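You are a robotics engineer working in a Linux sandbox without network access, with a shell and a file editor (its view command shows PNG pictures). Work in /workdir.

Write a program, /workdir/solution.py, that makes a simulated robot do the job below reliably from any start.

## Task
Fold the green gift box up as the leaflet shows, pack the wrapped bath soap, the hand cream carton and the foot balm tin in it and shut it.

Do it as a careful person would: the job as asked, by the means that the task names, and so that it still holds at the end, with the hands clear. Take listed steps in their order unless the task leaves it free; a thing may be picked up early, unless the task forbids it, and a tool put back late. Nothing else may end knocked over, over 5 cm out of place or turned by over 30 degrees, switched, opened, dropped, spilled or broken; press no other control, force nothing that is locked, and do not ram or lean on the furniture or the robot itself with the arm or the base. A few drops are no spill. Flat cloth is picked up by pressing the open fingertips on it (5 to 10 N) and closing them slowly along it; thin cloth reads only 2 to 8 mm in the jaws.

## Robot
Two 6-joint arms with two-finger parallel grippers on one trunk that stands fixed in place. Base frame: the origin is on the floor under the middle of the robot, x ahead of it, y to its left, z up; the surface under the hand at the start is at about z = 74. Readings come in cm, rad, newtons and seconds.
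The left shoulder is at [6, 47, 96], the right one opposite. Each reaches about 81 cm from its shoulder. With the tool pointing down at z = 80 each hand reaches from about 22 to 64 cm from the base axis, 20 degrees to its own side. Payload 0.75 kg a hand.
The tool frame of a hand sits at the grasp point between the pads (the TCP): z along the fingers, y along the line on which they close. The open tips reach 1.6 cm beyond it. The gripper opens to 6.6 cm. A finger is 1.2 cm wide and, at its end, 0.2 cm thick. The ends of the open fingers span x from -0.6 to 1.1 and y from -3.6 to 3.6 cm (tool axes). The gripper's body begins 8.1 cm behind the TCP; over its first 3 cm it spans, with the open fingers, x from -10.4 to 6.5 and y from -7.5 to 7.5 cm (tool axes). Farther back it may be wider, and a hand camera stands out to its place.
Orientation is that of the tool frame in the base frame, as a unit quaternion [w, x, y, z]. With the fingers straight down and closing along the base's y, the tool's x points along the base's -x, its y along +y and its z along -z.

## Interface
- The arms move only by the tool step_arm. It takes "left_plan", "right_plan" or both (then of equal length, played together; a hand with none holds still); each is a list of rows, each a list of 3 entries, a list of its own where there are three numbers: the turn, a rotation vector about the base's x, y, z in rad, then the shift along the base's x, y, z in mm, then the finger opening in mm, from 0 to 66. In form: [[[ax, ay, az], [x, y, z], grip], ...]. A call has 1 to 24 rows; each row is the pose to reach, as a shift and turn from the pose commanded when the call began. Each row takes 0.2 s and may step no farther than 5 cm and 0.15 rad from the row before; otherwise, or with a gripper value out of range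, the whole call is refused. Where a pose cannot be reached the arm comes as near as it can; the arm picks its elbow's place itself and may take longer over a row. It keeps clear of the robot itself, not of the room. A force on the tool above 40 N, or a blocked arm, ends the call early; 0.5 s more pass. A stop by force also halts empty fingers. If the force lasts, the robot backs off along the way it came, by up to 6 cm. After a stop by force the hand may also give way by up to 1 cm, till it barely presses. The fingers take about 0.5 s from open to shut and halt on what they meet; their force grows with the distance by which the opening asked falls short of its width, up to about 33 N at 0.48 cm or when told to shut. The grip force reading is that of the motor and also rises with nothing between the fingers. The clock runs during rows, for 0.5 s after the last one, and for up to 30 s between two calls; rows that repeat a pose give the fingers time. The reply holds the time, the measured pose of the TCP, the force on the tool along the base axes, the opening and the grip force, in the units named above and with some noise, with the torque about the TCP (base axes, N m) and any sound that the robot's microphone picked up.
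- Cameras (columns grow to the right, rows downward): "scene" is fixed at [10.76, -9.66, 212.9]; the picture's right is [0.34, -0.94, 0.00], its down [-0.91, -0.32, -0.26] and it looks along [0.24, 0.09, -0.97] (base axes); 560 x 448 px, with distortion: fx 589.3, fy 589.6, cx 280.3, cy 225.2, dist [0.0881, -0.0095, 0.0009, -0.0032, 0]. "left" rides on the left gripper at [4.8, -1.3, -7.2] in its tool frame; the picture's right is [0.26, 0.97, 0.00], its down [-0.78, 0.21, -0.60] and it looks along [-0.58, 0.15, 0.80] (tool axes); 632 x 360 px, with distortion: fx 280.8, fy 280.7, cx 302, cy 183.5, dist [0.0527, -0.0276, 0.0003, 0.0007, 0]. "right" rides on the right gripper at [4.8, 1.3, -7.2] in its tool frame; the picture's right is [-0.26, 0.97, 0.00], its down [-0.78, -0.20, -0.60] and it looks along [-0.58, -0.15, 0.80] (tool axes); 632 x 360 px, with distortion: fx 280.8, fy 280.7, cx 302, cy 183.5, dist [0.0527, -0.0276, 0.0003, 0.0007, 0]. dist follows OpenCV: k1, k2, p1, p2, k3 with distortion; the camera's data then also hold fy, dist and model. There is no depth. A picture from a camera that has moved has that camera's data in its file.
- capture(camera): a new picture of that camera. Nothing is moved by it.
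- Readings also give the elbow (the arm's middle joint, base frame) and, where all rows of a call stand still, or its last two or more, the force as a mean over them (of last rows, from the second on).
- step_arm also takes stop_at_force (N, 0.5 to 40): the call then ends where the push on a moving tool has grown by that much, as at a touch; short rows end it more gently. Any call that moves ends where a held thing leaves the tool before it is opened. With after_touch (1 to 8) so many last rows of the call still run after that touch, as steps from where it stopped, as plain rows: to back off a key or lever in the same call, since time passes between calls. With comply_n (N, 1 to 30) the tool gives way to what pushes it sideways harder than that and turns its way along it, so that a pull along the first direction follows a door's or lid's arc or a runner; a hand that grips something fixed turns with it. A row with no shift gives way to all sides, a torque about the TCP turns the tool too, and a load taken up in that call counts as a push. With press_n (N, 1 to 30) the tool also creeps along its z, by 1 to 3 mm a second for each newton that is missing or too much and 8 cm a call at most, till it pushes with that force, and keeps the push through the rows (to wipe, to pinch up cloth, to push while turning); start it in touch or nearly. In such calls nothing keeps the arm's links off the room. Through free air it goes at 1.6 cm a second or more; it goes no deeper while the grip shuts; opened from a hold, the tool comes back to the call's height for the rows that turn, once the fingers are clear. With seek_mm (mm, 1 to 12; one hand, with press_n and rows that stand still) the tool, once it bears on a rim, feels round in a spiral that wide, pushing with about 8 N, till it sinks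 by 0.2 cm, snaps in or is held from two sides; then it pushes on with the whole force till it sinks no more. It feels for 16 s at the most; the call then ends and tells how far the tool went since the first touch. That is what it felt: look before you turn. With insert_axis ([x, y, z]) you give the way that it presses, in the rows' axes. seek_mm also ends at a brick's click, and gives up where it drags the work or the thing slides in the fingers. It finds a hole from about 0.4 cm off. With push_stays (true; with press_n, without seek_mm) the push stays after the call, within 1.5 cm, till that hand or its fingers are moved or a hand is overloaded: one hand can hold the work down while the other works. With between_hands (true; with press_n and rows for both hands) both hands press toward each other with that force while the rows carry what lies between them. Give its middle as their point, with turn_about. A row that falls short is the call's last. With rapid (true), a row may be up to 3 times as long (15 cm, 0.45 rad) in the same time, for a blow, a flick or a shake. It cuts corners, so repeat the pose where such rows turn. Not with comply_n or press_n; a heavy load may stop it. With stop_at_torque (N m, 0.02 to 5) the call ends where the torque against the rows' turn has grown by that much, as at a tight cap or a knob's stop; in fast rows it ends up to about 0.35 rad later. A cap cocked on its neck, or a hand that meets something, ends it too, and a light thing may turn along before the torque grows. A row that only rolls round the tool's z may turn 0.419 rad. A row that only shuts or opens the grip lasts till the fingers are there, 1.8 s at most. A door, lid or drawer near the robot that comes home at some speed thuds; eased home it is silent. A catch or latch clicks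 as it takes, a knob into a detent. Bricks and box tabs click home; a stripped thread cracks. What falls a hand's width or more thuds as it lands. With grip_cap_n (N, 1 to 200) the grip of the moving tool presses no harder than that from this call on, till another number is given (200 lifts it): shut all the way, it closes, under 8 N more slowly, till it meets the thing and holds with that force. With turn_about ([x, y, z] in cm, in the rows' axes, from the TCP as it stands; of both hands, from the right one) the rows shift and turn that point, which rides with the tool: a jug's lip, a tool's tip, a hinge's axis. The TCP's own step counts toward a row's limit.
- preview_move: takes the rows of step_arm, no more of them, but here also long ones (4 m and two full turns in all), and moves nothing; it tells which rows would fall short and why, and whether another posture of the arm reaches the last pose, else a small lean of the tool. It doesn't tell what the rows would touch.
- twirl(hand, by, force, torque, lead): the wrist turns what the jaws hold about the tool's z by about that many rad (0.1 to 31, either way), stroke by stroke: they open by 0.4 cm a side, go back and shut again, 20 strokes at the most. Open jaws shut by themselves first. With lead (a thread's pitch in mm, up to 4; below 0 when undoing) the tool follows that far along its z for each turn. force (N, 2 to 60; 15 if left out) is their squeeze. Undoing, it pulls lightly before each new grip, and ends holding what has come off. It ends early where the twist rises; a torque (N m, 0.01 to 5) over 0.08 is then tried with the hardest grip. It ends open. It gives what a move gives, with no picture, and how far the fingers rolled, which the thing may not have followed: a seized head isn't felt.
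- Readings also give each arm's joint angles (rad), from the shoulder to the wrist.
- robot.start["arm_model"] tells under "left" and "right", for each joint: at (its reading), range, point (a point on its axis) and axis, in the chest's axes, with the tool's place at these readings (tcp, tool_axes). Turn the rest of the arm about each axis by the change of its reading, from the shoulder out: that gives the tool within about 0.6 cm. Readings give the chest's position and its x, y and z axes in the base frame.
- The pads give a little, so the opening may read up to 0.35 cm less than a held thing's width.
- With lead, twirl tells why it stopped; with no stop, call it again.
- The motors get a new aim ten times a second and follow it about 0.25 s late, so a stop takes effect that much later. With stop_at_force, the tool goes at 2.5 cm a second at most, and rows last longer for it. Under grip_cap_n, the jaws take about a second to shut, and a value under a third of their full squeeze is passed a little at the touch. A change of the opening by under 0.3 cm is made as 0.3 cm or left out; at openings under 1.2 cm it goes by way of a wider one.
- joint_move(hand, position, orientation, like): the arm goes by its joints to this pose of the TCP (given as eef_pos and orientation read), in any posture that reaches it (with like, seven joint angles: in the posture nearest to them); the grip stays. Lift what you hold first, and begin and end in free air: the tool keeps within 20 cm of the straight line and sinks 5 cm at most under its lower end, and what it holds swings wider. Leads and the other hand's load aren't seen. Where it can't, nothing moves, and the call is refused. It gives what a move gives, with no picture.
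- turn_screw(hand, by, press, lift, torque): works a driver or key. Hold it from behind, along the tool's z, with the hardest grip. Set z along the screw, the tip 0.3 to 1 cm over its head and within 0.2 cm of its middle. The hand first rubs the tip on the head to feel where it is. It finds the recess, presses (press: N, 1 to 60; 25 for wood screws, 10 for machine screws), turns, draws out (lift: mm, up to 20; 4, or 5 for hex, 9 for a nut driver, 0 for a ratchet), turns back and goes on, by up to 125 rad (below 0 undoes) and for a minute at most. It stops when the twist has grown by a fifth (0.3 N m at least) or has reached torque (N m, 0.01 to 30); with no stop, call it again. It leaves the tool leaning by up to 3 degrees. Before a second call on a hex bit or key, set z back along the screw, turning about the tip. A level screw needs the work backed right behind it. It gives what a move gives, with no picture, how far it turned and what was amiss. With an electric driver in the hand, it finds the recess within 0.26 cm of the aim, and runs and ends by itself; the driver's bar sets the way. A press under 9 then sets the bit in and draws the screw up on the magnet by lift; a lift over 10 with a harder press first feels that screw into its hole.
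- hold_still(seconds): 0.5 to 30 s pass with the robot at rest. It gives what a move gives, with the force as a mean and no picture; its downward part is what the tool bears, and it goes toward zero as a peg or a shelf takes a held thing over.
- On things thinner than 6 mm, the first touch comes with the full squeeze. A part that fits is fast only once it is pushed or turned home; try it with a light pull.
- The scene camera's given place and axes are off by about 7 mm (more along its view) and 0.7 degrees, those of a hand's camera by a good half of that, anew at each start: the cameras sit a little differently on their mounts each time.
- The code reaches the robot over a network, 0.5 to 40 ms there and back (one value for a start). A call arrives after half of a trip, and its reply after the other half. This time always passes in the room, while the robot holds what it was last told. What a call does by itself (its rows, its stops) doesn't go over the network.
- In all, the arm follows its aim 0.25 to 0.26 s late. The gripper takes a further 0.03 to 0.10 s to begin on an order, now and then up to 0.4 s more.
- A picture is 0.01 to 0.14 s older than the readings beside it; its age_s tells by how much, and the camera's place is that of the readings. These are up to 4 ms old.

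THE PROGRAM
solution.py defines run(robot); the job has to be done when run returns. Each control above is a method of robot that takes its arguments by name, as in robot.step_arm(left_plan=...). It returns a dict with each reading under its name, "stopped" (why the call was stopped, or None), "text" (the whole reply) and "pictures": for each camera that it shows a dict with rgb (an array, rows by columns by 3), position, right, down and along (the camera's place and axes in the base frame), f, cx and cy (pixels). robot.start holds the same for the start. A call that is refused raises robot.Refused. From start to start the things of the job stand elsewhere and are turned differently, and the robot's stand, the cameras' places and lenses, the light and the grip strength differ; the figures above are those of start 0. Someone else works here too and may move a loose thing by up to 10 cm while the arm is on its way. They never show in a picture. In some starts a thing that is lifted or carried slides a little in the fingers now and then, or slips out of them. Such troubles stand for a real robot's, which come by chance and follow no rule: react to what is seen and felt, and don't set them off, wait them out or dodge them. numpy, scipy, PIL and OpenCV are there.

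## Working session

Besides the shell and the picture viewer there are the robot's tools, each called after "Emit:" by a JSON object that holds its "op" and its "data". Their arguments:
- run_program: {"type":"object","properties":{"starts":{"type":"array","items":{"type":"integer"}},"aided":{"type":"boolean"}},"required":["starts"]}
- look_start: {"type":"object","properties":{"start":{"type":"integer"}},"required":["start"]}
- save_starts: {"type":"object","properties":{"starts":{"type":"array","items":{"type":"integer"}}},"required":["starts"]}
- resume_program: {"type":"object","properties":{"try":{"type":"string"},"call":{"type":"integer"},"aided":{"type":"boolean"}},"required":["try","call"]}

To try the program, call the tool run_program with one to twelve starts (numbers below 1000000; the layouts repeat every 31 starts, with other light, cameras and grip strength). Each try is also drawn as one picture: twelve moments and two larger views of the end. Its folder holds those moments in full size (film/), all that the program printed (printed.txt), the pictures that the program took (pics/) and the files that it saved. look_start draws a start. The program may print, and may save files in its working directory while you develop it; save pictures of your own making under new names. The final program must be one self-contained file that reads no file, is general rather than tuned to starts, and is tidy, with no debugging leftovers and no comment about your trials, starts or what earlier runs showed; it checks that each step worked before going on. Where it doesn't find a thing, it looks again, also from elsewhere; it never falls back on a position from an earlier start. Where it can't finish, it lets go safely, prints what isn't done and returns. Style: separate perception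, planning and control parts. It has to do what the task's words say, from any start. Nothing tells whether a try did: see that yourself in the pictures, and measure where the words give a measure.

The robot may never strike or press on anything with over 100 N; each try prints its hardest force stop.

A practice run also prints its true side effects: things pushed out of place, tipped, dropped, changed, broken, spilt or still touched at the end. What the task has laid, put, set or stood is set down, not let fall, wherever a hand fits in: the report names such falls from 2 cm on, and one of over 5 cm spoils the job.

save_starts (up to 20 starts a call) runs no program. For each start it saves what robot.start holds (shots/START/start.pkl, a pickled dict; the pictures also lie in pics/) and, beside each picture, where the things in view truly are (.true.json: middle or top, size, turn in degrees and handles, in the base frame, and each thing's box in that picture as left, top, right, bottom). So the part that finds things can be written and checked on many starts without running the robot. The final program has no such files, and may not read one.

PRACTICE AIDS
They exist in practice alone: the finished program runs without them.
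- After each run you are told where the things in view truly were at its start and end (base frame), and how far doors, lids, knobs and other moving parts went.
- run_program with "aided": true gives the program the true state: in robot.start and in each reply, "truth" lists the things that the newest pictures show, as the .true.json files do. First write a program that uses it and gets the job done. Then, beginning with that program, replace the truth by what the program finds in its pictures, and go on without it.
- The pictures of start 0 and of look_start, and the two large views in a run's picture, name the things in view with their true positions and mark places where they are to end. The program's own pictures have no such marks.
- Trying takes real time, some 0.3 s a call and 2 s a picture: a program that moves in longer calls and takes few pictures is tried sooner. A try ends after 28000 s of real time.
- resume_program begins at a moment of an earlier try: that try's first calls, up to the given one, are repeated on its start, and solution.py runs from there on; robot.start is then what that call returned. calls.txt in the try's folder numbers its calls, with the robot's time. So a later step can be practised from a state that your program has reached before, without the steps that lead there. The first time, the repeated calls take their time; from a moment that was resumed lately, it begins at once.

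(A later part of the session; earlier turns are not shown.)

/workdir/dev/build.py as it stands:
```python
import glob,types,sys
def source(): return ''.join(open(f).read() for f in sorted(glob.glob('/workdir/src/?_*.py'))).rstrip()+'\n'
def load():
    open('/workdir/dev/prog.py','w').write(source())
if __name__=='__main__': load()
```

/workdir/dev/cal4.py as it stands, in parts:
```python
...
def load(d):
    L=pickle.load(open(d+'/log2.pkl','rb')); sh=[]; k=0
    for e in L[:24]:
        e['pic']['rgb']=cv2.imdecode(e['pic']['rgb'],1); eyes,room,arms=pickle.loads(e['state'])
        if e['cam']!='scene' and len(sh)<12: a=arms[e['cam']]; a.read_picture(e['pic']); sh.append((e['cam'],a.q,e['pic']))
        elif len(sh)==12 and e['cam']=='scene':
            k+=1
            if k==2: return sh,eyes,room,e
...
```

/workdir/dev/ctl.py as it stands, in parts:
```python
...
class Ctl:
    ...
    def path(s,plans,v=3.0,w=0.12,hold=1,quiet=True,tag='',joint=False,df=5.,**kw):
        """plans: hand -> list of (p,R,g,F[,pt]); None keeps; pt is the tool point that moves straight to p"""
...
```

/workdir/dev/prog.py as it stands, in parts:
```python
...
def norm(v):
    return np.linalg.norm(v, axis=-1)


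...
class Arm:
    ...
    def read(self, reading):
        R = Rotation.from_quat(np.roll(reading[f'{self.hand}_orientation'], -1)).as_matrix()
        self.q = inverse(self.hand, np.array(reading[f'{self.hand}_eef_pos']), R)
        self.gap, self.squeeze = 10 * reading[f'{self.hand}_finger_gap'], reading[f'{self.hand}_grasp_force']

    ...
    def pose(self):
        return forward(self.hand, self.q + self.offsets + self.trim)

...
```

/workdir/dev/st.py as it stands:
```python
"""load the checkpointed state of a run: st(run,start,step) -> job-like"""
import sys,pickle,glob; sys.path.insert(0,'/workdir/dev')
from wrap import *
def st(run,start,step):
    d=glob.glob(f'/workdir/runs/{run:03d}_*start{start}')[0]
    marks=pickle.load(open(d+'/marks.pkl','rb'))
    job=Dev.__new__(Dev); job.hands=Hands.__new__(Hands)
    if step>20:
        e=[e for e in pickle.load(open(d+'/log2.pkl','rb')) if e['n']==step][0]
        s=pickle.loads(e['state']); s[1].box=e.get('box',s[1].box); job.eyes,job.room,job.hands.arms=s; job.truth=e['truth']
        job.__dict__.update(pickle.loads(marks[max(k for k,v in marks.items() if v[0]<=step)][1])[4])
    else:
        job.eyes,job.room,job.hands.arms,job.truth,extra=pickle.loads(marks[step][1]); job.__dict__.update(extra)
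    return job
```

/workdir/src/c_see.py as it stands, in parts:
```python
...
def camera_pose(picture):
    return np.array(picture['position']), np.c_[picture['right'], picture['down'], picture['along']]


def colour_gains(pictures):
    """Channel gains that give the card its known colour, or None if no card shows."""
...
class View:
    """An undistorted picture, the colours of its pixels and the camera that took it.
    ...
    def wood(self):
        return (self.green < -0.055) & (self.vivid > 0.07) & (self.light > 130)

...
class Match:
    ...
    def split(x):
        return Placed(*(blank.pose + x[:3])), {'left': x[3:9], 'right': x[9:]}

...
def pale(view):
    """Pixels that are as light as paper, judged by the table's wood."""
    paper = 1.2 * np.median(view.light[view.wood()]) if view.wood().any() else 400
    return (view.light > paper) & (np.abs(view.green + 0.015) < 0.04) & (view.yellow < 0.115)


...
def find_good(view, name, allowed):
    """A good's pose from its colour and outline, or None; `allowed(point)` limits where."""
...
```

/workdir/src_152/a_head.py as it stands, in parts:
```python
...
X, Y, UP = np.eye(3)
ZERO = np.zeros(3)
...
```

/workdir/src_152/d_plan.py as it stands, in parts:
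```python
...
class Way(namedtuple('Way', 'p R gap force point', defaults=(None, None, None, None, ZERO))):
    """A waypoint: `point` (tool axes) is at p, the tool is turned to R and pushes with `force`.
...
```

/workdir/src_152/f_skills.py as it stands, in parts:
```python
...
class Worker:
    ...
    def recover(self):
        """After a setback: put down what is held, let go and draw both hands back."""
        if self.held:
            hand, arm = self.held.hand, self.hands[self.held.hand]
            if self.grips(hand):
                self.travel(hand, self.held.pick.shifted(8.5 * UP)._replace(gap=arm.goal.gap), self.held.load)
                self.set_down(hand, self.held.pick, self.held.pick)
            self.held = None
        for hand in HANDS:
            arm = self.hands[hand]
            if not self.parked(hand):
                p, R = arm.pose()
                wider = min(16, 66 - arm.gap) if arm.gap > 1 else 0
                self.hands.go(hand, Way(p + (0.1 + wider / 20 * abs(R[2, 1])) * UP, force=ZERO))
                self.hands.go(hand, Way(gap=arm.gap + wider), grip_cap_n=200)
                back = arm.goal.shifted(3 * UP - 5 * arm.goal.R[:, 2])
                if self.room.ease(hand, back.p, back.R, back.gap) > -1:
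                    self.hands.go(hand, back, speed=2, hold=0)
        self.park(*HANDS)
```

```bash
cd /workdir; cat src/g_job.py
```

```text
# ---------------------------------------------------------------- the job

Crease = namedtuple('Crease', 'least aim peak limit')
CREASES = {'side': Crease(82, 85, 140, 145), 'wing': Crease(87, 90, 156, 168), 'flap': Crease(66, 73, 130, 150)}
EARS = ('right back ear', 'left back ear', 'right front ear', 'left front ear')
EAR_LEAST = (87, 87, 83, 83)
FRONT_HINGES = {'front wall': (0, 100), 'wall top': (0, 110), 'inner wall': (0, 115)}
LID_HINGES = {'back wall': (0, 100), 'lid': (-5, 100)}
LATCHED = {'front wall': 90, 'wall top': 86, 'inner wall': 94, 'left side': 89, 'right side': 89,
           'left front ear': 90, 'right front ear': 90}
SHUT = {'back wall': 89, 'lid': 92, 'lid flap': 87, 'left lid wing': 90, 'right lid wing': 90}
SPRUNG = {'back wall': 50, 'lid': 47, 'lid flap': 76}
TABS, TRIES = 2, 10
FAR_RIGHT = np.array([58., -32., TABLE])
NO_LEAFLET = Leaflet(300, 0, 0)  # out of every arm's way
STOWAGE = (0, 1.25), (8.5, 8.25)  # middle and half size of the floor that goods may take up
WALL_TOP = (0, -8.35, 5.6)
FRONT_WORK = [(Front,), (Seat,), (Pin, 'left', (0, 3, CARD))]
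RAISING_WORK = [(LidLift,), (LidPush,), (Pin, 'right', (0, 0, CARD))]
PACKING_WORK = [(Pack, name) for name in PACKING]
SHUTTING_WORK = [(LidPush,), (Tuck,)]


def ear_work(name):
    return [(Ear, name), (Pin, 'left', (0, 8, CARD)) if 'front' in name else (Pin, 'right', (0, -8, CARD))]


class Job(Worker):
    """The steps of the job.  Each starts from what it finds, so it can be tried again."""

    def survey(self, pictures):
        """Find the leaflet, the table and the blank, roughly."""
        room = self.room
        for again in (False, True):
            room.leaflet = None
            views = [self.view(camera, None if again else pictures[camera]) for camera in ('scene', *HANDS)]
            room.leaflet = find_leaflet(views) or NO_LEAFLET
            for view in views:
                view.hide(room.leaflet)
            found = search_box(views, Box(40, 10), range(-180, 180, 5))
            about_face = search_box(views, found, wrap(found.pose[2] + np.arange(135, 226, 5), 360))
            fits = [track_box(views[:1], box, {}, 2) for box in (found, about_face)]
            room.box, wrong = min(fits, key=lambda fit: fit[1])
            room.table = Tabletop(views[0])
            if wrong < (0.1 if again else 0.03):
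                return
            self.park(*HANDS)
        raise Trouble('the flat box is nowhere to be seen')

    def calibrate(self):
        """Measure the arms' and cameras' errors against the flat blank, and note where all things are."""
        room, shots = self.room, []
        self.look(drift=2)
        for hand in HANDS:
            self.park(OTHER[hand])
            for way in lookouts(room, hand, self.box.at(0, 2 - 6 * MIRROR[hand])):
                self.travel(hand, way, hold=2)
                picture = self.hands.capture(hand)
                shots.append((hand, self.hands[hand].q, picture))
        self.travel('right', lookouts(room, 'right', FAR_RIGHT)[0])
        beyond = ('right', self.hands['right'].q, self.hands.capture('right'))
        self.park('right')
        if self.look(drift=2) > 1.2:
            raise Setback('the box has been moved')
        picture = self.hands.capture('scene')
        room.box, room.offsets = self.eyes.calibrate(shots, self.view('scene', picture), self.box, room.leaflet)
        for hand in HANDS:
            self.hands[hand].correct(room.offsets[hand], np.zeros(6))
        views = [self.eyes.scene_view(picture)]
        views += [self.eyes.hand_view(hand, shot, q + room.offsets[hand], 66) for hand, q, shot in (*shots, beyond)]
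        room.leaflet = find_leaflet(views[:1] + views[1::3]) or room.leaflet
        for view in views:
            view.hide(room.leaflet)
        views.append(self.view('right'))
        room.table = Tabletop(*views)
        self.seek_goods(self.spot_goods(views[:1] + views[:0:-1], GOOD_SIZES))

    def bend(self, name, later):
        """Work a panel's crease till the panel stays up by itself."""
        crease, plan, hardest = CREASES[name.split()[-1]], None, 0
        peak, hinges = crease.peak, {name: (-3, 125), **{ear: (-27, 7) for ear in EARS if PANELS[ear].parent == name}}
        for stroke in itertools.count():
            if name in self.creased or self.box.angles[name] >= crease.least - max(hardest - 1, 0):
                return self.creased.add(name)
            if stroke == 14:
                raise Cramped(f'the {name} does not stay up')
            if plan is None or self.room.rate(plan) < 0.3:
                self.make_ready([[(Bend, name)], *later])
                plan = self.choose(Bend.options(self.box, name))
                self.park(OTHER[plan.hand])
                plan = self.approach(plan, lambda plan: plan.keys[0], hinges)
            reached = self.bend_once(plan, peak, (-2.5, -2, -3.2)[stroke % 3])
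            self.look(plan.hand, hinges=hinges, drift=1.5)
            plan = plan.again(self.box)
            hardest += reached >= crease.limit
            if reached >= peak:
                peak = min(peak + 1.3 * max(crease.aim - self.box.angles[name], 0), crease.limit)

    def bend_once(self, plan, peak, level):
        """One stroke on a crease, towards `peak` if the panel stands high enough; returns the angle aimed at."""
        hands, hand, arm = self.hands, plan.hand, self.hands[plan.hand]
        rest, width, tilt = max(self.box.angles[plan.name], 0), plan.width, plan.TILT
        first = level if rest < 10 else -1.
        edge = width * cos(rest) + CARD / 2 * sin(rest)
        spot = plan.crease - min(6.1 - edge, 0.8 * width) * plan.out
        hands.go(hand, plan.way(spot + 6 * UP, first, 66), hold=0)
        aim = spot
        for _ in range(3):
            tip = hands.touch(hand, plan.way(aim, first, 66), grip_cap_n=15)
            astray = (tip - spot) @ plan.out
            if astray > -0.25:
                break
            aim = aim - astray * plan.out
        if abs(tip[2] - spot[2]) > 0.9:
            raise Setback(f'the finger did not come down beside the {plan.name}')
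        gap = 10 * ((plan.crease - tip) @ plan.out + edge)
        hands.go(hand, plan.way(tip, first, 66, -22 * UP),
                 *[plan.way(tip, first, g, opening=max(g, gap)) for g in (*np.arange(62, gap - 8, -4.), gap - 9)],
                 hold=3, force_rate=6)

        tip, back = arm.at(fingertip(-plan.sign, arm.gap)), arm.gap / 10 + 0.08 - edge
        height, ways = width * sin(rest), []
        for angle in np.linspace(first, tilt, 14)[1:]:
            slope = np.degrees(np.arcsin(np.clip((height + back * sin(angle)) / width, -1, sin(max(62, rest)))))
            gap = 10 * (back * cos(angle) + width * cos(slope) + CARD / 2 * sin(slope))
            ways.append(plan.way(tip, angle, gap - np.interp(slope, [25, 45, 62], [12, 8, 0]),
                                 np.interp(angle, [5, 30], [-22, -16]) * UP, gap))
        aimed = tilt + slope
        if slope > 52:
            aimed = min(peak, tilt + 90 + 30 * (back > 0.62 * width))
            reach = back * cos(tilt) + width * cos(aimed - tilt)
            if aimed > tilt + 90:
                reach = back * sin(180 - aimed) / sin(180 - aimed + tilt)
            last = 10 * (reach + CARD / 2)
            ways += [plan.way(tip, tilt, g) for g in (*np.arange(gap - 3.5, last + 3, -3.5), last)]
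        try:
            hands.go(hand, *ways, hold=8, grip_cap_n=15 if rest < 46 else 25)
        finally:
            self.release_panel(plan)
        return aimed

    def release_panel(self, plan, tries=4):
        """Open and right the hand on its inner fingertip before lifting it: a slanting tip may catch in the card.

        A release that is cut short goes on from where the hand then is.
        """
        arm = self.hands[plan.hand]
        gaps, tip = np.linspace(min(arm.gap + 4, 65), 66, 8), arm.at(fingertip(-plan.sign, arm.gap))
        angles = np.degrees(np.arcsin(arm.goal.R[:, 2] @ plan.out)) * np.interp(range(9), [1, 4, 8], [1, 0.83, 0.1])
        ways = [plan.way(tip, angle, gap, -10 * UP, ahead)
                for angle, gap, ahead in zip(angles, [arm.goal.gap, *gaps], [*gaps, 66])]
        try:
            self.hands.go(plan.hand, *ways, Way(force=ZERO), plan.way(tip + UP, angles[-1], 66),
                          plan.way(tip + 8 * UP, 0, 66), force_rate=7)
        except Setback:
            if tries == 1:
                raise
            self.release_panel(plan, tries - 1)

    def fold_ear(self, name, later, least):
        hinges, peak = {name: (-30, 125)}, Ear.PEAK
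        for _ in range(4):
            if self.box.angles[name] >= least:
                return
            self.make_ready([ear_work(name), *later])
            plan = self.choose(Ear.options(self.box, name))
            self.unpin(plan.hand)
            flat = self.box.angles['front wall' if 'back' in name else 'back wall'] < 15
            self.pin(plan, [(0, -y * plan.corner[1], CARD) for y in (11.5, 4, 1)] if flat else [WALL_TOP])
            plan = self.approach(plan.again(self.box),
                                 lambda plan: plan.way(self.box.angles[name], 30).shifted(6 * UP),
                                 {name: (max(self.box.angles[name] - 25, -30), self.box.angles[name] + 25)})
            rest = self.box.angles[name]
            side = PANELS[name].parent
            splay = (self.box.on(side, PANELS[name].crease + 2 * PANELS[side].outward)
                     - self.box.folded({side: 90}).on(side, PANELS[name].crease + 2 * PANELS[side].outward))
            self.loosen(hinges)
            self.pinch(plan.hand, plan.way(rest, 30).shifted(splay * FLAT))
            self.hands.go(plan.hand, *[plan.way(angle, 0) for angle in (*np.arange(rest, peak, 6.3), peak)], hold=10)
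            self.hands.go(plan.hand, *[plan.way(angle, 0) for angle in np.linspace(peak, 90, 12)],
                          Way(gap=30), plan.way(90, 50).shifted(6 * UP))
            self.room.box = self.box.folded({name: 90})
            self.look(plan.hand, hinges={**hinges, side: (self.box.angles[side], self.box.angles[side] + 1)})
            peak = Ear.PEAK + 5
        raise Trouble(f'the {name} does not stay in')

    def fold_front(self, later):
        if self.hands.clicks < TABS:
            self.latch_front(self.bring_front_over(later))
        self.room.box, self.loose = self.box.folded(LATCHED), {}
        self.look('right')

    def bring_front_over(self, later):
        """Leaves the right hand pinching the front wall and the inner wall; returns its plan."""
        self.make_ready([FRONT_WORK, *later])
        plan = self.choose(Front.options(self.box))
        self.unpin('right')
        self.pin(plan, [(0, y, CARD) for y in (2, 3.5, 5, 11.5)])
        for _ in range(5):
            plan = self.approach(plan.again(self.box), lambda plan: plan.keys[0], FRONT_HINGES)
            if sum(self.box.angles[name] for name in FRONT_HINGES) > 42:
                self.roll_front(plan)
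                return plan
            self.crease_front(plan)
        raise Trouble('the front wall does not come up')

    def crease_front(self, plan):
        """Lift the inner wall by its edge, take it, and bend the three creases by it."""
        hands, arm = self.hands, self.hands['right']
        hands.go('right', plan.way(-22, 4, 20, 66), hold=0)
        low = hands.touch('right', plan.way(-20.6, 0, 20, 66))[2] - TABLE
        hands.go('right', plan.way(-19.55, low, 20, 66, (8, 2)), speed=0.4, force_rate=2)
        ways = []
        for angle in (*np.arange(2, 26, 2.5), *range(27, 59, 3)):
            y, z = -14.3 - 5.3 * cos(angle), 5.3 * sin(angle)
            ways.append(plan.way(y, z + low, 20, 66, 9 * unit([-8.65 - y, 0.7 * z])))
        hands.go('right', *ways, hold=5)
        hands.go('right', Way(force=ZERO), plan.way(-21, 3 + low, 20, 66), plan.way(-21.5, 1.5 + low, 42, 45))
        hands.settle('right')
        hands.go('right', plan.way(-20.5, 0.45 + low, 42, 45), plan.way(-18.6, 0.45 + low, 42, 45),
                 plan.way(-17.1, 3 + low, 42, 45, (2, -4)), speed=0.6)
        hands.go('right', *[plan.way(-17.1, 3.2 + low, 42, gap, opening=gap + 2) for gap in (36, 27, 18, 9, 0)],
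                 hold=3, grip_cap_n=200)

        def holding(wall, bent, *push):
            spot = self.box.to_local(self.box.folded({'front wall': wall, 'wall top': bent / 2, 'inner wall': bent / 2})
                                     .on('inner wall', (0, -18.23, 0)))
            return plan.way(spot[1], spot[2] + low, np.clip(90 - wall - bent, -20, 42), 0, push)

        if arm.gap > 1.2:
            keys = [(15, 30, 2, -3), (8, 60, 6, 2), (3, 90, 8, 3), (0, 100, 10, 3)]
            hands.go('right', *[holding(*key) for key in between(keys, 7)], hold=10)
            keys = [(0, 88, 0, 0), (25, 75, 2, -5), (55, 58, 4, -5), (55, 58, 4, -5), (25, 75, 0, 0)]
            hands.go('right', *[holding(*key) for key in between(keys, 7)])
        hands.go('right', Way(gap=40, force=ZERO), Way(arm.goal.p - 4 * arm.goal.R[:, 2]), plan.keys[0])

    def roll_front(self, plan):
        """Push the front wall up with one finger while the other brings the inner wall down, and pinch both."""
        hands, arm = self.hands, self.hands['right']
        hands.go('right', plan.rolling(-21.5, 7, 48, 20), plan.rolling(-20.5, 2.6, 56, 20),
                 plan.rolling(-18.5, 2.1, 56, 20), *[plan.rolling(-18.5, 2.1, 56, gap) for gap in (30, 40, 50)])
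        hands.settle('right')
        keys = [(-18.5, 2.1, 56, 50, 0, 0), (-15.3, 3.2, 57, 59, 1, 0), (-11.2, 3.7, 57, 60, 1, 0),
                (-9.6, 3.6, 55, 58, 1, 1), (-9.1, 3.4, 43, 53, 0, 3), (-9, 3.3, 30, 46, 0, 4),
                (-9, 3.3, 10, 41, 0, 6), (-9, 3.2, -10, 30, 2, 4), (-8.9, 2.9, 0, 12, 2, 0)]
        hands.go('right', *[plan.rolling(*key[:4], key[4:]) for key in between(keys, 6)], grip_cap_n=200)
        for tilt in (-12, 0):
            hands.go('right', plan.rolling(-8.85 + arm.gap / 20, 2.6, tilt, 0, (2, 0)), hold=3)
        if not 5 < arm.gap < 13 or arm.at(TIPS)[2] > TABLE + 4.3:
            raise Setback('the inner wall did not come down')

    def latch_front(self, plan):
        """Press on the wall top and stroke the pinched walls downward till the tabs click."""
        hands = self.hands
        self.room.box = self.box.folded(LATCHED)
        self.unpin('left')
        seat = self.choose(Seat.options(self.box))
        hands.go('right', Way(force=-UP))
        high = hands['right'].goal
        for shift in (0, -0.4, 0.3):
            if hands.clicks >= TABS:
                break
            hands.go('right', Way(gap=0), hold=3, grip_cap_n=200)
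            seat = self.approach(seat, lambda plan: plan.keys[0])
            tip = hands.touch('left', seat.way.shifted(shift * plan.back))
            hands.go('left', Way(tip, force=-25 * UP, point=seat.way.point), hold=2)
            for _ in range(2):
                if hands.clicks < TABS:
                    hands.go('right', Way(gap=0), hold=3, grip_cap_n=15)
                    hands.go('right', Way(high.p - UP, force=-20 * UP), speed=0.3, force_rate=4, hold=2)
                    hands.go('right', Way(hands['right'].pose()[0], force=ZERO), Way(gap=16), force_rate=7, hold=3)
                    hands.go('right', high._replace(gap=16))
            hands.lift_off('left', 3 * UP)
            hands.go('left', seat.keys[0], hold=0)
        hands.go('right', Way(gap=60, force=ZERO), hold=2, grip_cap_n=200)
        hands.lift_off('right', 9 * UP)
        if hands.clicks < TABS:
            raise Setback('the tabs did not click')

    def raise_lid(self, later):
        """Crease the back wall, so that it stands up with the lid."""
        hands, hinges = self.hands, {'back wall': (0, 95), 'lid': (0, 60)}
        for ear in EARS[:2]:
            self.fold_ear(ear, later, 85.5)
        for _ in range(3):
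            self.make_ready([RAISING_WORK, *later])
            lift = self.choose(LidLift.options(self.box))
            self.unpin('left')
            self.pin(lift, [(0, 1, CARD), (0, -1, CARD), (0, -3, CARD)])
            lift = self.approach(lift.again(self.box), lambda plan: plan.way(plan.rest, 30).shifted(7 * UP), hinges)
            self.pinch('left', lift.way(lift.rest, 30), 11)
            hands.go('left', *[lift.way(angle, 0, 7) for angle in np.linspace(lift.rest, lift.TOP, 14)], hold=10)
            hands.go('left', *[lift.way(angle, 0, pull) for angle, pull in np.linspace((lift.TOP, 7), (30, 0), 8)],
                     Way(gap=35))
            hands.go('left', Way(hands['left'].goal.p - 6 * hands['left'].goal.R[:, 2]), grip_cap_n=200)
            self.room.box = self.box.folded({'back wall': 30, 'lid': 3, 'lid flap': lift.flap - 4})
            self.approach(self.choose(LidPush.options(self.box)), lambda plan: plan.keys[0], hinges)
            if self.box.on('lid', (0, 30.28, 0))[2] > TABLE + 7:
                return self.unpin('right')
        raise Setback('the lid does not stay up')

    def pack(self, name):
        self.park(*HANDS)
        self.look(drift=2)
        self.station([PACKING_WORK, SHUTTING_WORK])
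        self.spot_goods([self.view('scene')], [name, *self.packed])
        self.move_good(name, lambda: packed_places(self.box, name), into_box=True)
        self.packed.add(name)

    def repack(self):
        """Pack again what is seen outside the box, on another good, or where the flap or a wing is to go."""
        for _ in range(5):
            self.park('left')
            self.travel('right', lookouts(self.room, 'right', self.box.origin)[0])
            self.look('right', drift=2)
            missing = self.spot_goods(self.views[::-1], PACKING)
            seen = [self.room.goods[name] for name in PACKING if name not in missing]
            amiss = [good.name for i, good in enumerate(seen)
                     if (np.abs(self.box.to_local(good.ring(0))[:, :2] - STOWAGE[0]) > STOWAGE[1]).any()
                     or any(earlier.gap_to(good) < -0.5 for earlier in seen[:i])]
            if not amiss:
                return
            self.packed.discard(amiss[0])
            self.pack(amiss[0])
        raise Trouble(f'the {amiss[0]} does not lie properly in the box')

    def shut(self):
        self.make_ready([SHUTTING_WORK])
        tuck = self.approach(self.choose(Tuck.options(self.box)), lambda plan: plan.keys[0], LID_HINGES)
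        if self.box.angles['back wall'] + self.box.angles['lid'] < 160:
            self.tuck_flap(tuck, *self.swing_lid(tuck))
            self.check_shut(80)
        self.press_lid(tuck)
        self.check_shut(87)
        self.park('right')

    def check_shut(self, least):
        """See that the lid stays down with no hand on it."""
        self.room.box = self.box.folded(SHUT)
        self.park('left')
        self.travel('right', lookouts(self.room, 'right', self.box.at(0, -4))[1])
        views = [self.view(camera) for camera in ('scene', 'right')]
        fits = [track_box(views, self.box, {'lid': (60, 94)}, 0.8),
                track_box(views, self.box.folded(SPRUNG), LID_HINGES, 0.8)]
        self.room.box, wrong = min(fits, key=lambda fit: fit[1])
        if wrong > 0.1 or self.box.angles['back wall'] + self.box.angles['lid'] < SHUT['back wall'] + least:
            raise Setback('the lid has sprung open')

    def swing_lid(self, tuck):
        """While the right hand steadies the box, get the left one under the lid and bring it half way over.

        Returns the left hand's plan and the angle of the lid that it aims at.
        """
        hands = self.hands
        tip = hands.touch('right', tuck.way(-8.4, 5.6))
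        hands.go('right', Way(tip, force=-15 * UP, point=TIPS))
        push = self.approach(self.choose(LidPush.options(self.box)), lambda plan: plan.keys[0], LID_HINGES)
        wall, lid = self.box.angles['back wall'], self.box.angles['lid']
        if self.box.on('lid', (0, 30.28, 0))[2] < TABLE + 5:
            raise Setback('the lid lies too low')
        if wall + lid > 55:
            hands.go('left', *[push.straddle(50).shifted(back * push.back + up * UP)
                               for back, up in ((15, 2), (10, -1.2))], speed=2)
            hands.settle('left')
            hands.go('left', push.straddle(50).shifted(2.5 * push.back - 0.9 * UP), push.straddle(50, 2), speed=0.7)
        else:
            keys = [(wall, lid, 13, 2.6, 55), (50, max(lid, 10), 12, 0.2, 57), (70, max(lid, 12), 8, 0.2, 57),
                    (85, max(lid, 15), 5, 0.2, 57), (92, max(lid, 20), 4.3, 0.2, 52), (92, 50, 4.3, 0.2, 45)]
            start = push.way(*keys[0])
            hands.go('left', start.shifted(6.5 * push.back + 3.5 * UP), start, speed=2)
            hands.settle('left')
            hands.go('left', *[push.way(*key) for key in between(keys, 7)])
        hands.go('left', *[push.straddle(angle, 0, 3 * i) for i, angle in enumerate((50, 52, 54, 55))], hold=2)
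        hands.unhook('right')
        hands.lift_off('right', 1.5 * UP - tuck.back)
        hands.go('right', tuck.way(-13, 7.5))
        for aim in (55, 62, 69, 76):
            hands.go('left', push.straddle(aim, 0, 9), speed=0.3)
            lid = find_lid(self.view('right', leaflet=True), self.box.folded({'back wall': 90}))
            if lid and lid > 49:
                break
        if lid is None or lid > 72:
            raise Setback('the flap does not hang where it can be tucked in')
        self.room.box = self.box.folded({'back wall': 90, 'lid': lid})
        self.look('right')
        return push.again(self.box), aim

    def tuck_flap(self, tuck, push, aim):
        """Bend the flap in with the right hand and guide it into the box, while the left one presses the lid down."""
        hands, tuck = self.hands, tuck.again(self.box)
        lid, flap = self.box.angles['lid'], self.box.angles['lid flap']
        hands.go('right', tuck.on_flap(lid, flap, 2.5), tuck.on_flap(lid, flap, 0.6))
        hands.settle('right')
        bent = min(172 - lid, 113)
        hands.go('right', *[tuck.on_flap(lid, angle, push=force)
                            for angle, force in between([(flap, 0), (bent, 3)], 10)])
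        keys = between([(lid, aim, bent, 0, 9), (72, aim + 72 - lid, 112, 2, 9), (73, aim + 84 - lid, 110, 2, 16)], 9)
        hands.follow({'right': [tuck.on_flap(lid, flap, push=3) for lid, _, flap, _, _ in keys],
                      'left': [push.straddle(lid, forward, down) for _, lid, _, forward, down in keys]}, hold=4)
        hands.go('left', Way(hands['left'].pose()[0], force=-7 * UP))
        hands.go('right', Way(force=ZERO), tuck.way(-11.5, 7.5), speed=1)
        hands.go('left', push.straddle(aim + 88 - lid, 0, 14), speed=0.3, force_rate=3, hold=2)
        hands.lift_off('left', 9 * UP, 66)

    def press_lid(self, tuck):
        """Press the lid home near its front edge."""
        hands, tuck = self.hands, tuck.again(self.box)
        self.travel('right', tuck.way(-5.5, 11.5))
        hands.go('right', tuck.way(-5.5, 5.7), tuck.way(-5.5, 5.7)._replace(force=-8 * UP), speed=0.8, hold=2)
        hands.unhook('right')
        hands.lift_off('right', 9 * UP)

    def steps(self, pictures):
        """What is to be done, in words and as calls."""
        def side_order():
            sides = ['left side', 'right side']
            return sorted(sides, key=lambda side: -self.room.rate_work([(Bend, side)], self.box.pose[None])[0])

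        lid_parts = ('right lid wing', 'left lid wing', 'lid flap')
        works = ([ear_work(name) for name in EARS] + [FRONT_WORK] + [[(Bend, name)] for name in lid_parts]
                 + [RAISING_WORK, PACKING_WORK, SHUTTING_WORK])
        yield 'find the box', lambda: self.survey(pictures)
        yield 'measure the box and the goods', self.calibrate
        yield 'raise the first side', lambda: self.bend(side_order()[0], [[(Bend, side_order()[1])]])
        yield 'raise the second side', lambda: [self.bend(side, works) for side in side_order()]
        for i, name in enumerate(EARS):
            yield f'fold the {name} in', lambda name=name, i=i: self.fold_ear(name, works[i + 1:], EAR_LEAST[i])
        yield 'roll the front wall over the ears', lambda: self.fold_front(works[5:])
        for i, name in enumerate(lid_parts):
            yield f'fold the {name}', lambda name=name, i=i: self.bend(name, works[6 + i:])
        yield 'raise the back wall and the lid', lambda: self.raise_lid(works[9:])
        for name in PACKING:
            yield f'pack the {name}', lambda name=name: self.pack(name)
        yield 'see that the goods are in the box', self.repack
        yield 'shut the lid', self.shut

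    def persist(self, step):
        """Do a step, drawing back and looking anew after each setback."""
        self.loose, self.room.cramped = {}, []
        for tries in range(TRIES):
            try:
                if tries:
                    self.recover()
                if tries and self.room.goods:
                    self.look_over()
                return step()
            except Setback as setback:
                if tries == TRIES - 1:
                    raise
                print(f'Trying again: {setback}.')
                if isinstance(setback, Cramped):
                    self.room.cramped.append(self.box.pose)


def between(keys, count):
    """`count` steps from each row of numbers to the next."""
    return np.vstack([np.linspace(a, b, count + 1)[1:] for a, b in zip(keys, keys[1:])])


def run(robot):
    job = Job(robot)
    steps = list(job.steps(robot.start['pictures']))
    for i, (_, step) in enumerate(steps):
        try:
            job.persist(step)
        except Trouble as trouble:
            print(f'Stopped: {trouble}. Not done: ' + '; '.join(words for words, _ in steps[i:]) + '.')
            try:
                job.recover()
            except Trouble as further:
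                print(f'The hands could not be drawn back: {further}.')
            return
    print('The box is folded, packed and shut.')
```

```bash
cd /workdir; cat dev/gv.py; cat > /tmp/ovx.py <<'E'
import glob,cv2,numpy as np,re
seen={}
for d in sorted(glob.glob('/workdir/runs/1[0-5]*')):
    s=d.split('start')[1]
    out=[]
    for cam in ('scene','left','right'):
        fs=sorted(glob.glob(d+f'/pics/0[0-3]?_{cam}.png'))[:5]
        if not fs: out.append(0); continue
        sh=[]
        for f in fs:
            im=cv2.imread(f).astype(int); b,g,r=im[...,0],im[...,1],im[...,2]
            sh.append(((r>248)&(g-b>45)).mean())
        out.append(max(sh))
    if max(out)>0.03 and s not in seen: print(d.split('/')[-1],np.round(out,2), bool(glob.glob(d+'/log2.pkl')))
    seen[s]=1
print(len(seen))
E
python3 /tmp/ovx.py
```

```text
"""views of a logged run"""
import sys; sys.path.insert(0,'/workdir/dev')
from st import *
def views(run,start,ns):
    d=glob.glob(f'/workdir/runs/{run:03d}_*start{start}')[0]
    for e in pickle.load(open(d+'/log2.pkl','rb')):
        if ns is None or e['n'] in ns:
            eyes,room,arms=pickle.loads(e['state']); p=dict(e['pic']); p['rgb']=cv2.imdecode(p['rgb'],1); c=e['cam']
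            if c=='scene': v=eyes.scene_view(p)
            else: a=arms[c]; v=eyes.hand_view(c,p,a.q+a.offsets,a.gap)
            if room.leaflet: v.hide(room.leaflet)
            yield e,room,v
134_start386 [0.   0.   0.19] False
139_start389 [0.   0.   0.03] True
139_start395 [0.   0.26 0.  ] True
150_start435 [0.   0.08 0.  ] False
107
```

```bash
cd /workdir; cat > /tmp/ovx2.py <<'E'
import sys; sys.path.insert(0,'/workdir/dev')
import glob,cv2,json,numpy as np,prog,prog_old
rows=[]
for d,cam in (('134_start386','right'),('139_start395','left'),('150_start435','left')):
    fs=sorted(glob.glob(f'/workdir/runs/{d}/pics/*_{cam}.png'),key=lambda f:int(f.split('/')[-1].split('_')[0]))
    P=[]
    for f in fs:
        j=json.load(open(f[:-4]+'.json')); j['rgb']=cv2.imread(f)[...,::-1].copy(); P.append((f,j))
    g=prog.colour_gains([p for f,p in P[1:7]]); print(d,g)
    sc=[]
    for f,p in P:
        o=[]
        for m in (prog_old,prog):
            v=m.View(p,g,np.zeros(3),np.eye(3),shrink=2)
            o.append((round(float(np.median(v.light[v.wood()])) if v.wood().any() else 0), int(v.wood().sum()), m.pale(v), v))
        sc.append((abs(o[0][0]-o[1][0]),f,p,o))
    for _,f,p,o in sorted(sc,key=lambda s:-s[0])[:4]:
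        print(f.split('/')[-1],[(a[0],a[1],int(a[2].sum())) for a in o])
        im=cv2.resize(p['rgb'][...,::-1],(316,180))
        rows.append(np.hstack([im]+[np.dstack([a[2]*255,a[3].wood()*120,a[3].wood()*120]).astype(np.uint8) for a in o]))
cv2.imwrite('/workdir/tmp/v.png',np.hstack([np.vstack(rows[:6]),np.vstack(rows[6:])]))
E
python3 /tmp/ovx2.py
```

```text
134_start386 [0.98847857 1.00882353 0.99735811]
701_right.png [(232, 8855, 9819), (589, 14214, 6241)]
707_right.png [(254, 7555, 12379), (609, 13277, 8149)]
242_right.png [(477, 7774, 5236), (570, 11229, 4337)]
560_right.png [(518, 9699, 1064), (608, 15192, 6)]
139_start395 [0.97715094 1.02666667 0.98453039]
779_left.png [(176, 735, 26404), (715, 2045, 0)]
790_left.png [(184, 1162, 21692), (685, 3063, 0)]
810_left.png [(191, 1069, 23463), (691, 2275, 0)]
799_left.png [(188, 873, 24885), (665, 1828, 0)]
150_start435 [0.98124299 1.01733333 0.99392079]
000_left.png [(486, 13062, 6236), (493, 13920, 5952)]
626_left.png [(533, 18652, 1819), (539, 19999, 1531)]
012_left.png [(542, 7145, 2495), (546, 7582, 2407)]
004_left.png [(498, 16324, 2036), (501, 16902, 2028)]
```

View /workdir/tmp/v.png

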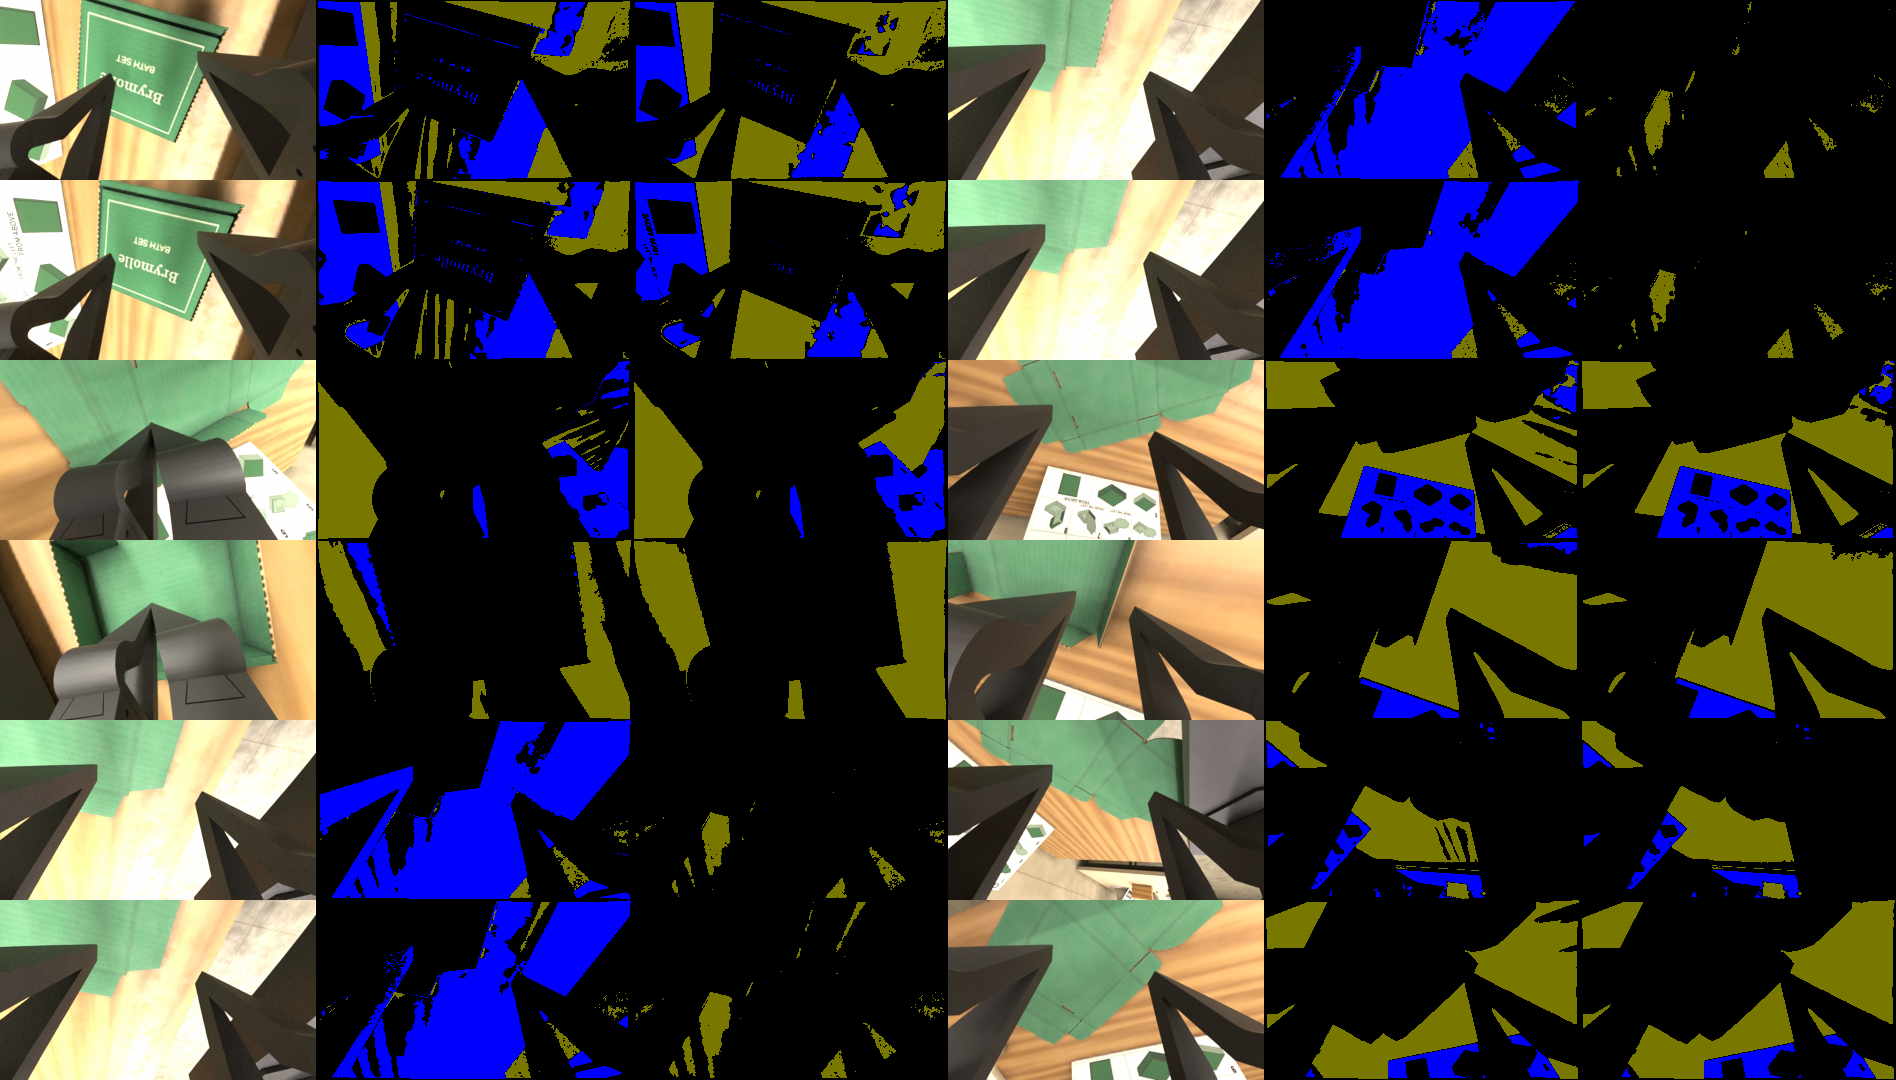

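```bash
cd /workdir; cat > /tmp/ovx3.py <<'E'
import sys; sys.path.insert(0,'/workdir/dev')
import glob,cv2,json,numpy as np,prog,prog_old
rows=[]
for d,cam in (('134_start386','right'),('139_start389','right'),('150_start435','left'),('139_start395','left')):
    fs=sorted(glob.glob(f'/workdir/runs/{d}/pics/*_{cam}.png'),key=lambda f:int(f.split('/')[-1].split('_')[0]))
    P=[]
    for f in fs:
        j=json.load(open(f[:-4]+'.json')); j['rgb']=cv2.imread(f)[...,::-1].copy(); P.append((f,j))
    g=prog.colour_gains([p for f,p in P[1:7]]); print(d,len(P))
    cnt={}
    for f,p in P:
        pos,ax=prog.camera_pose(p)
        res=[]
        for m in (prog_old,prog):
            v=m.View(p,g,pos,ax,shrink=2)
            r={}
            for n in ('soap','carton','tin'):
                x=m.find_good(v,n,lambda q: np.linalg.norm(q-pos)<32)
                r[n]=None if x is None else x.pose[:2].round(1)
            res.append(r)
        dif=[(n,res[0][n],res[1][n]) for n in r if (res[0][n] is None)!=(res[1][n] is None) or (res[0][n] is not None and np.abs(res[0][n]-res[1][n]).max()>0.4)]
        for n in r:
            cnt[n]=cnt.get(n,0)+np.array([res[0][n] is not None,res[1][n] is not None],int)
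        if dif:
            print(f.split('/')[-1],dif); im=cv2.resize(p['rgb'][...,::-1],(316,180)); cv2.putText(im,d[-3:]+' '+f.split('/')[-1][:4],(5,20),0,0.6,(0,0,255),2); rows.append(im)
    print(cnt)
rows=rows[:24]
while len(rows)%4: rows.append(np.zeros((180,316,3),np.uint8))
cv2.imwrite('/workdir/tmp/v.png',np.vstack([np.hstack(rows[i:i+4]) for i in range(0,len(rows),4)]))
E
python3 /tmp/ovx3.py
```

```text
134_start386 41
707_right.png [('soap', array([23.1, -5.9]), None)]
{'soap': array([11, 10]), 'carton': array([3, 3]), 'tin': array([3, 3])}
139_start389 51
{'soap': array([20, 20]), 'carton': array([16, 16]), 'tin': array([13, 13])}
150_start435 51
{'soap': array([3, 3]), 'carton': array([0, 0]), 'tin': array([0, 0])}
139_start395 77
007_left.png [('soap', array([34.7, 49.4]), None)]
056_left.png [('soap', array([22.8, 22.2]), None)]
{'soap': array([5, 3]), 'carton': array([0, 0]), 'tin': array([2, 2])}
```

View /workdir/tmp/v.png

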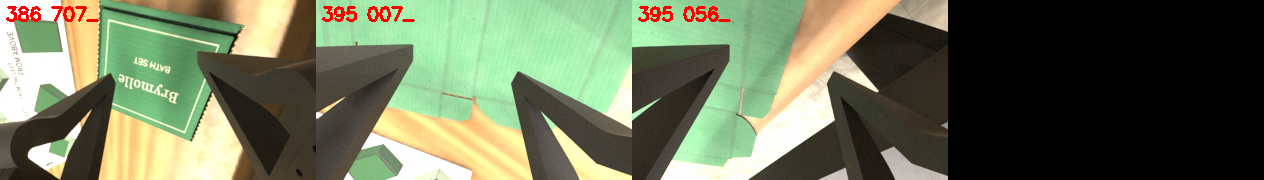

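```bash
cd /workdir; python3 - <<'E'
p='src/f_skills.py'; s=open(p).read()
a="Way(p + (0.1 + wider / 20 * abs(R[2, 1])) * UP, force=ZERO)"
assert s.count(a)==1
s=s.replace(a,"Way(p + (0.1 + wider / 20 * abs(R[2, 1])) * UP, R, force=ZERO)")
open(p,'w').write(s)
E
sed -n 1,94p src/a_head.py; grep -n "class Way" -A32 src/d_plan.py src/b_model.py; grep -n "class Leg" -A40 src/*.py
```

```text
"""Fold the green gift box, pack the three goods in it and shut it.

The parts, in order: geometry, models (arms, box, goods), perception, planning,
control, skills and the job.  Lengths are in cm, angles in degrees, joint angles
and rotation vectors in rad, finger openings in mm and forces in N.

The box's own axes: the origin is under the middle of its floor, +y points to the
lid, -y to the front wall, z up.  A hinge reads 0 when flat and 90 when folded.
"""
import itertools
import re
from collections import namedtuple

import cv2
import numpy as np
from scipy.ndimage import binary_opening, binary_propagation, gaussian_filter, label, map_coordinates
from scipy.optimize import least_squares
from scipy.spatial import cKDTree
from scipy.spatial.transform import Rotation


class Trouble(Exception):
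    """A step could not be done."""


class Setback(Trouble):
    """A step went wrong, but may be tried again."""


class Cramped(Setback):
    """The hands have no room for a step where the box now stands."""


# ---------------------------------------------------------------- geometry

X, Y, UP = np.eye(3)
ZERO = np.zeros(3)
FLAT = np.array([1., 1., 0.])
DOWN = np.diag([-1., 1., -1.])
TABLE = 74.


def sin(deg):
    return np.sin(np.radians(deg))


def cos(deg):
    return np.cos(np.radians(deg))


def norm(v):
    return np.linalg.norm(v, axis=-1)


def unit(v):
    return np.asarray(v, float) / norm(v)


def wrap(deg, period=360):
    return (deg + period / 2) % period - period / 2


def spin(axis, rad):
    """Rotation matrix (or a stack of them) about a unit axis."""
    x, y, z = axis
    cross = np.array([[0, -z, y], [z, 0, -x], [-y, x, 0]])
    rad = np.asarray(rad, float)[..., None, None]
    return np.eye(3) + np.sin(rad) * cross + (1 - np.cos(rad)) * (cross @ cross)


def turn(axis, deg):
    return spin(axis, np.radians(deg))


def from_rotvec(w):
    return spin(w / (norm(w) + 1e-12), norm(w))


def to_rotvec(R):
    return Rotation.from_matrix(R).as_rotvec()


def lean(towards, deg):
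    """The direction that points down and by `deg` towards a level direction."""
    return unit(towards) * sin(deg) - UP * cos(deg)


def tool_axes(fingers, closing):
    """The tool frame with its fingers and its closing line along these directions."""
    z = unit(fingers)
    y = unit(closing - z * (closing @ z))
    return np.c_[np.cross(y, z), y, z]


src/d_plan.py:6:class Way(namedtuple('Way', 'p R gap force point', defaults=(None, None, None, None, ZERO))):
src/d_plan.py-7-    """A waypoint: `point` (tool axes) is at p, the tool is turned to R and pushes with `force`.
src/d_plan.py-8-
src/d_plan.py-9-    What is None stays as it was.
src/d_plan.py-10-    """
src/d_plan.py-11-
src/d_plan.py-12-    def tcp(self):
src/d_plan.py-13-        return self.p - self.R @ self.point
src/d_plan.py-14-
src/d_plan.py-15-    def shifted(self, by):
src/d_plan.py-16-        return self._replace(p=self.p + by)
src/d_plan.py-17-
src/d_plan.py-18-
src/d_plan.py-19-class Leg:
src/d_plan.py-20-    """The way from one waypoint to the next: straight for its point, or straight in the joints."""
src/d_plan.py-21-
src/d_plan.py-22-    def __init__(self, hand, start, way, by_joints):
src/d_plan.py-23-        self.hand, self.start, self.by_joints = hand, start, by_joints
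src/d_plan.py-24-        self.origin = start.p + start.R @ way.point
src/d_plan.py-25-        self.end = Way(*(old if new is None else new for old, new in zip(start._replace(p=self.origin), way[:4])),
src/d_plan.py-26-                       way.point)
src/d_plan.py-27-        self.twist = to_rotvec(self.end.R @ start.R.T)
src/d_plan.py-28-        self.joints = [inverse(hand, w.tcp(), w.R) for w in (start, self.end)]
src/d_plan.py-29-
src/d_plan.py-30-    def at(self, share):
src/d_plan.py-31-        if self.by_joints:
src/d_plan.py-32-            p, R = forward(self.hand, self.joints[0] * (1 - share) + self.joints[1] * share)
src/d_plan.py-33-        else:
src/d_plan.py-34-            R = from_rotvec(self.twist * share) @ self.start.R
src/d_plan.py-35-            p = self.origin * (1 - share) + self.end.p * share - R @ self.end.point
src/d_plan.py-36-        return Way(p, R, self.end.gap, self.start.force * (1 - share) + self.end.force * share)
src/d_plan.py-37-
src/d_plan.py-38-    def rows(self, speed, turn_rate, force_rate):
src/d_plan.py:19:class Leg:
src/d_plan.py-20-    """The way from one waypoint to the next: straight for its point, or straight in the joints."""
src/d_plan.py-21-
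src/d_plan.py-22-    def __init__(self, hand, start, way, by_joints):
src/d_plan.py-23-        self.hand, self.start, self.by_joints = hand, start, by_joints
src/d_plan.py-24-        self.origin = start.p + start.R @ way.point
src/d_plan.py-25-        self.end = Way(*(old if new is None else new for old, new in zip(start._replace(p=self.origin), way[:4])),
src/d_plan.py-26-                       way.point)
src/d_plan.py-27-        self.twist = to_rotvec(self.end.R @ start.R.T)
src/d_plan.py-28-        self.joints = [inverse(hand, w.tcp(), w.R) for w in (start, self.end)]
src/d_plan.py-29-
src/d_plan.py-30-    def at(self, share):
src/d_plan.py-31-        if self.by_joints:
src/d_plan.py-32-            p, R = forward(self.hand, self.joints[0] * (1 - share) + self.joints[1] * share)
src/d_plan.py-33-        else:
src/d_plan.py-34-            R = from_rotvec(self.twist * share) @ self.start.R
src/d_plan.py-35-            p = self.origin * (1 - share) + self.end.p * share - R @ self.end.point
src/d_plan.py-36-        return Way(p, R, self.end.gap, self.start.force * (1 - share) + self.end.force * share)
src/d_plan.py-37-
src/d_plan.py-38-    def rows(self, speed, turn_rate, force_rate):
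src/d_plan.py-39-        ways = [self.at(share) for share in np.linspace(0, 1, 7 if self.by_joints else 2)]
src/d_plan.py-40-        most = max(max(norm(b.p - a.p) / speed, norm(to_rotvec(b.R @ a.R.T)) / turn_rate,
src/d_plan.py-41-                       norm(b.force - a.force) / force_rate) for a, b in zip(ways, ways[1:]))
src/d_plan.py-42-        swing = np.abs(self.joints[1] - self.joints[0]).max() / PRESSING_JOINT_STEP * self.end.force.any()
src/d_plan.py-43-        return max(1, int(np.ceil(max(most * (len(ways) - 1), min(swing, 12)) - 1e-6)))
src/d_plan.py-44-
src/d_plan.py-45-
src/d_plan.py-46-def stacked(ways):
src/d_plan.py-47-    """The places and axes of the tool at some waypoints, and their widest opening."""
src/d_plan.py-48-    return np.array([w.tcp() for w in ways]), np.array([w.R for w in ways]), max(w.gap for w in ways)
src/d_plan.py-49-
src/d_plan.py-50-
src/d_plan.py-51-def placed(points, poses):
src/d_plan.py-52-    """Points near the origin, turned and shifted by each of the poses."""
src/d_plan.py-53-    shifts = np.pad(poses[:, None, :2], ((0, 0), (0, 0), (0, 1)))
src/d_plan.py-54-    return points @ np.swapaxes(turn(UP, poses[:, 2]), 1, 2) + shifts
src/d_plan.py-55-
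src/d_plan.py-56-
src/d_plan.py-57-def apart(balls, others):
src/d_plan.py-58-    """The gap between two sets of balls."""
src/d_plan.py-59-    (a, a_radii), (b, b_radii) = balls, others
```

```bash
cd /workdir; python3 dev/build.py; cp dev/prog.py solution.py; python3 dev/lint.py; cp solution.py tmp/solution_154.py; rm -rf src_154; cp -r src src_154; python3 -c "import solution"; python3 dev/ends.py 152
```

```text
unused def run
```

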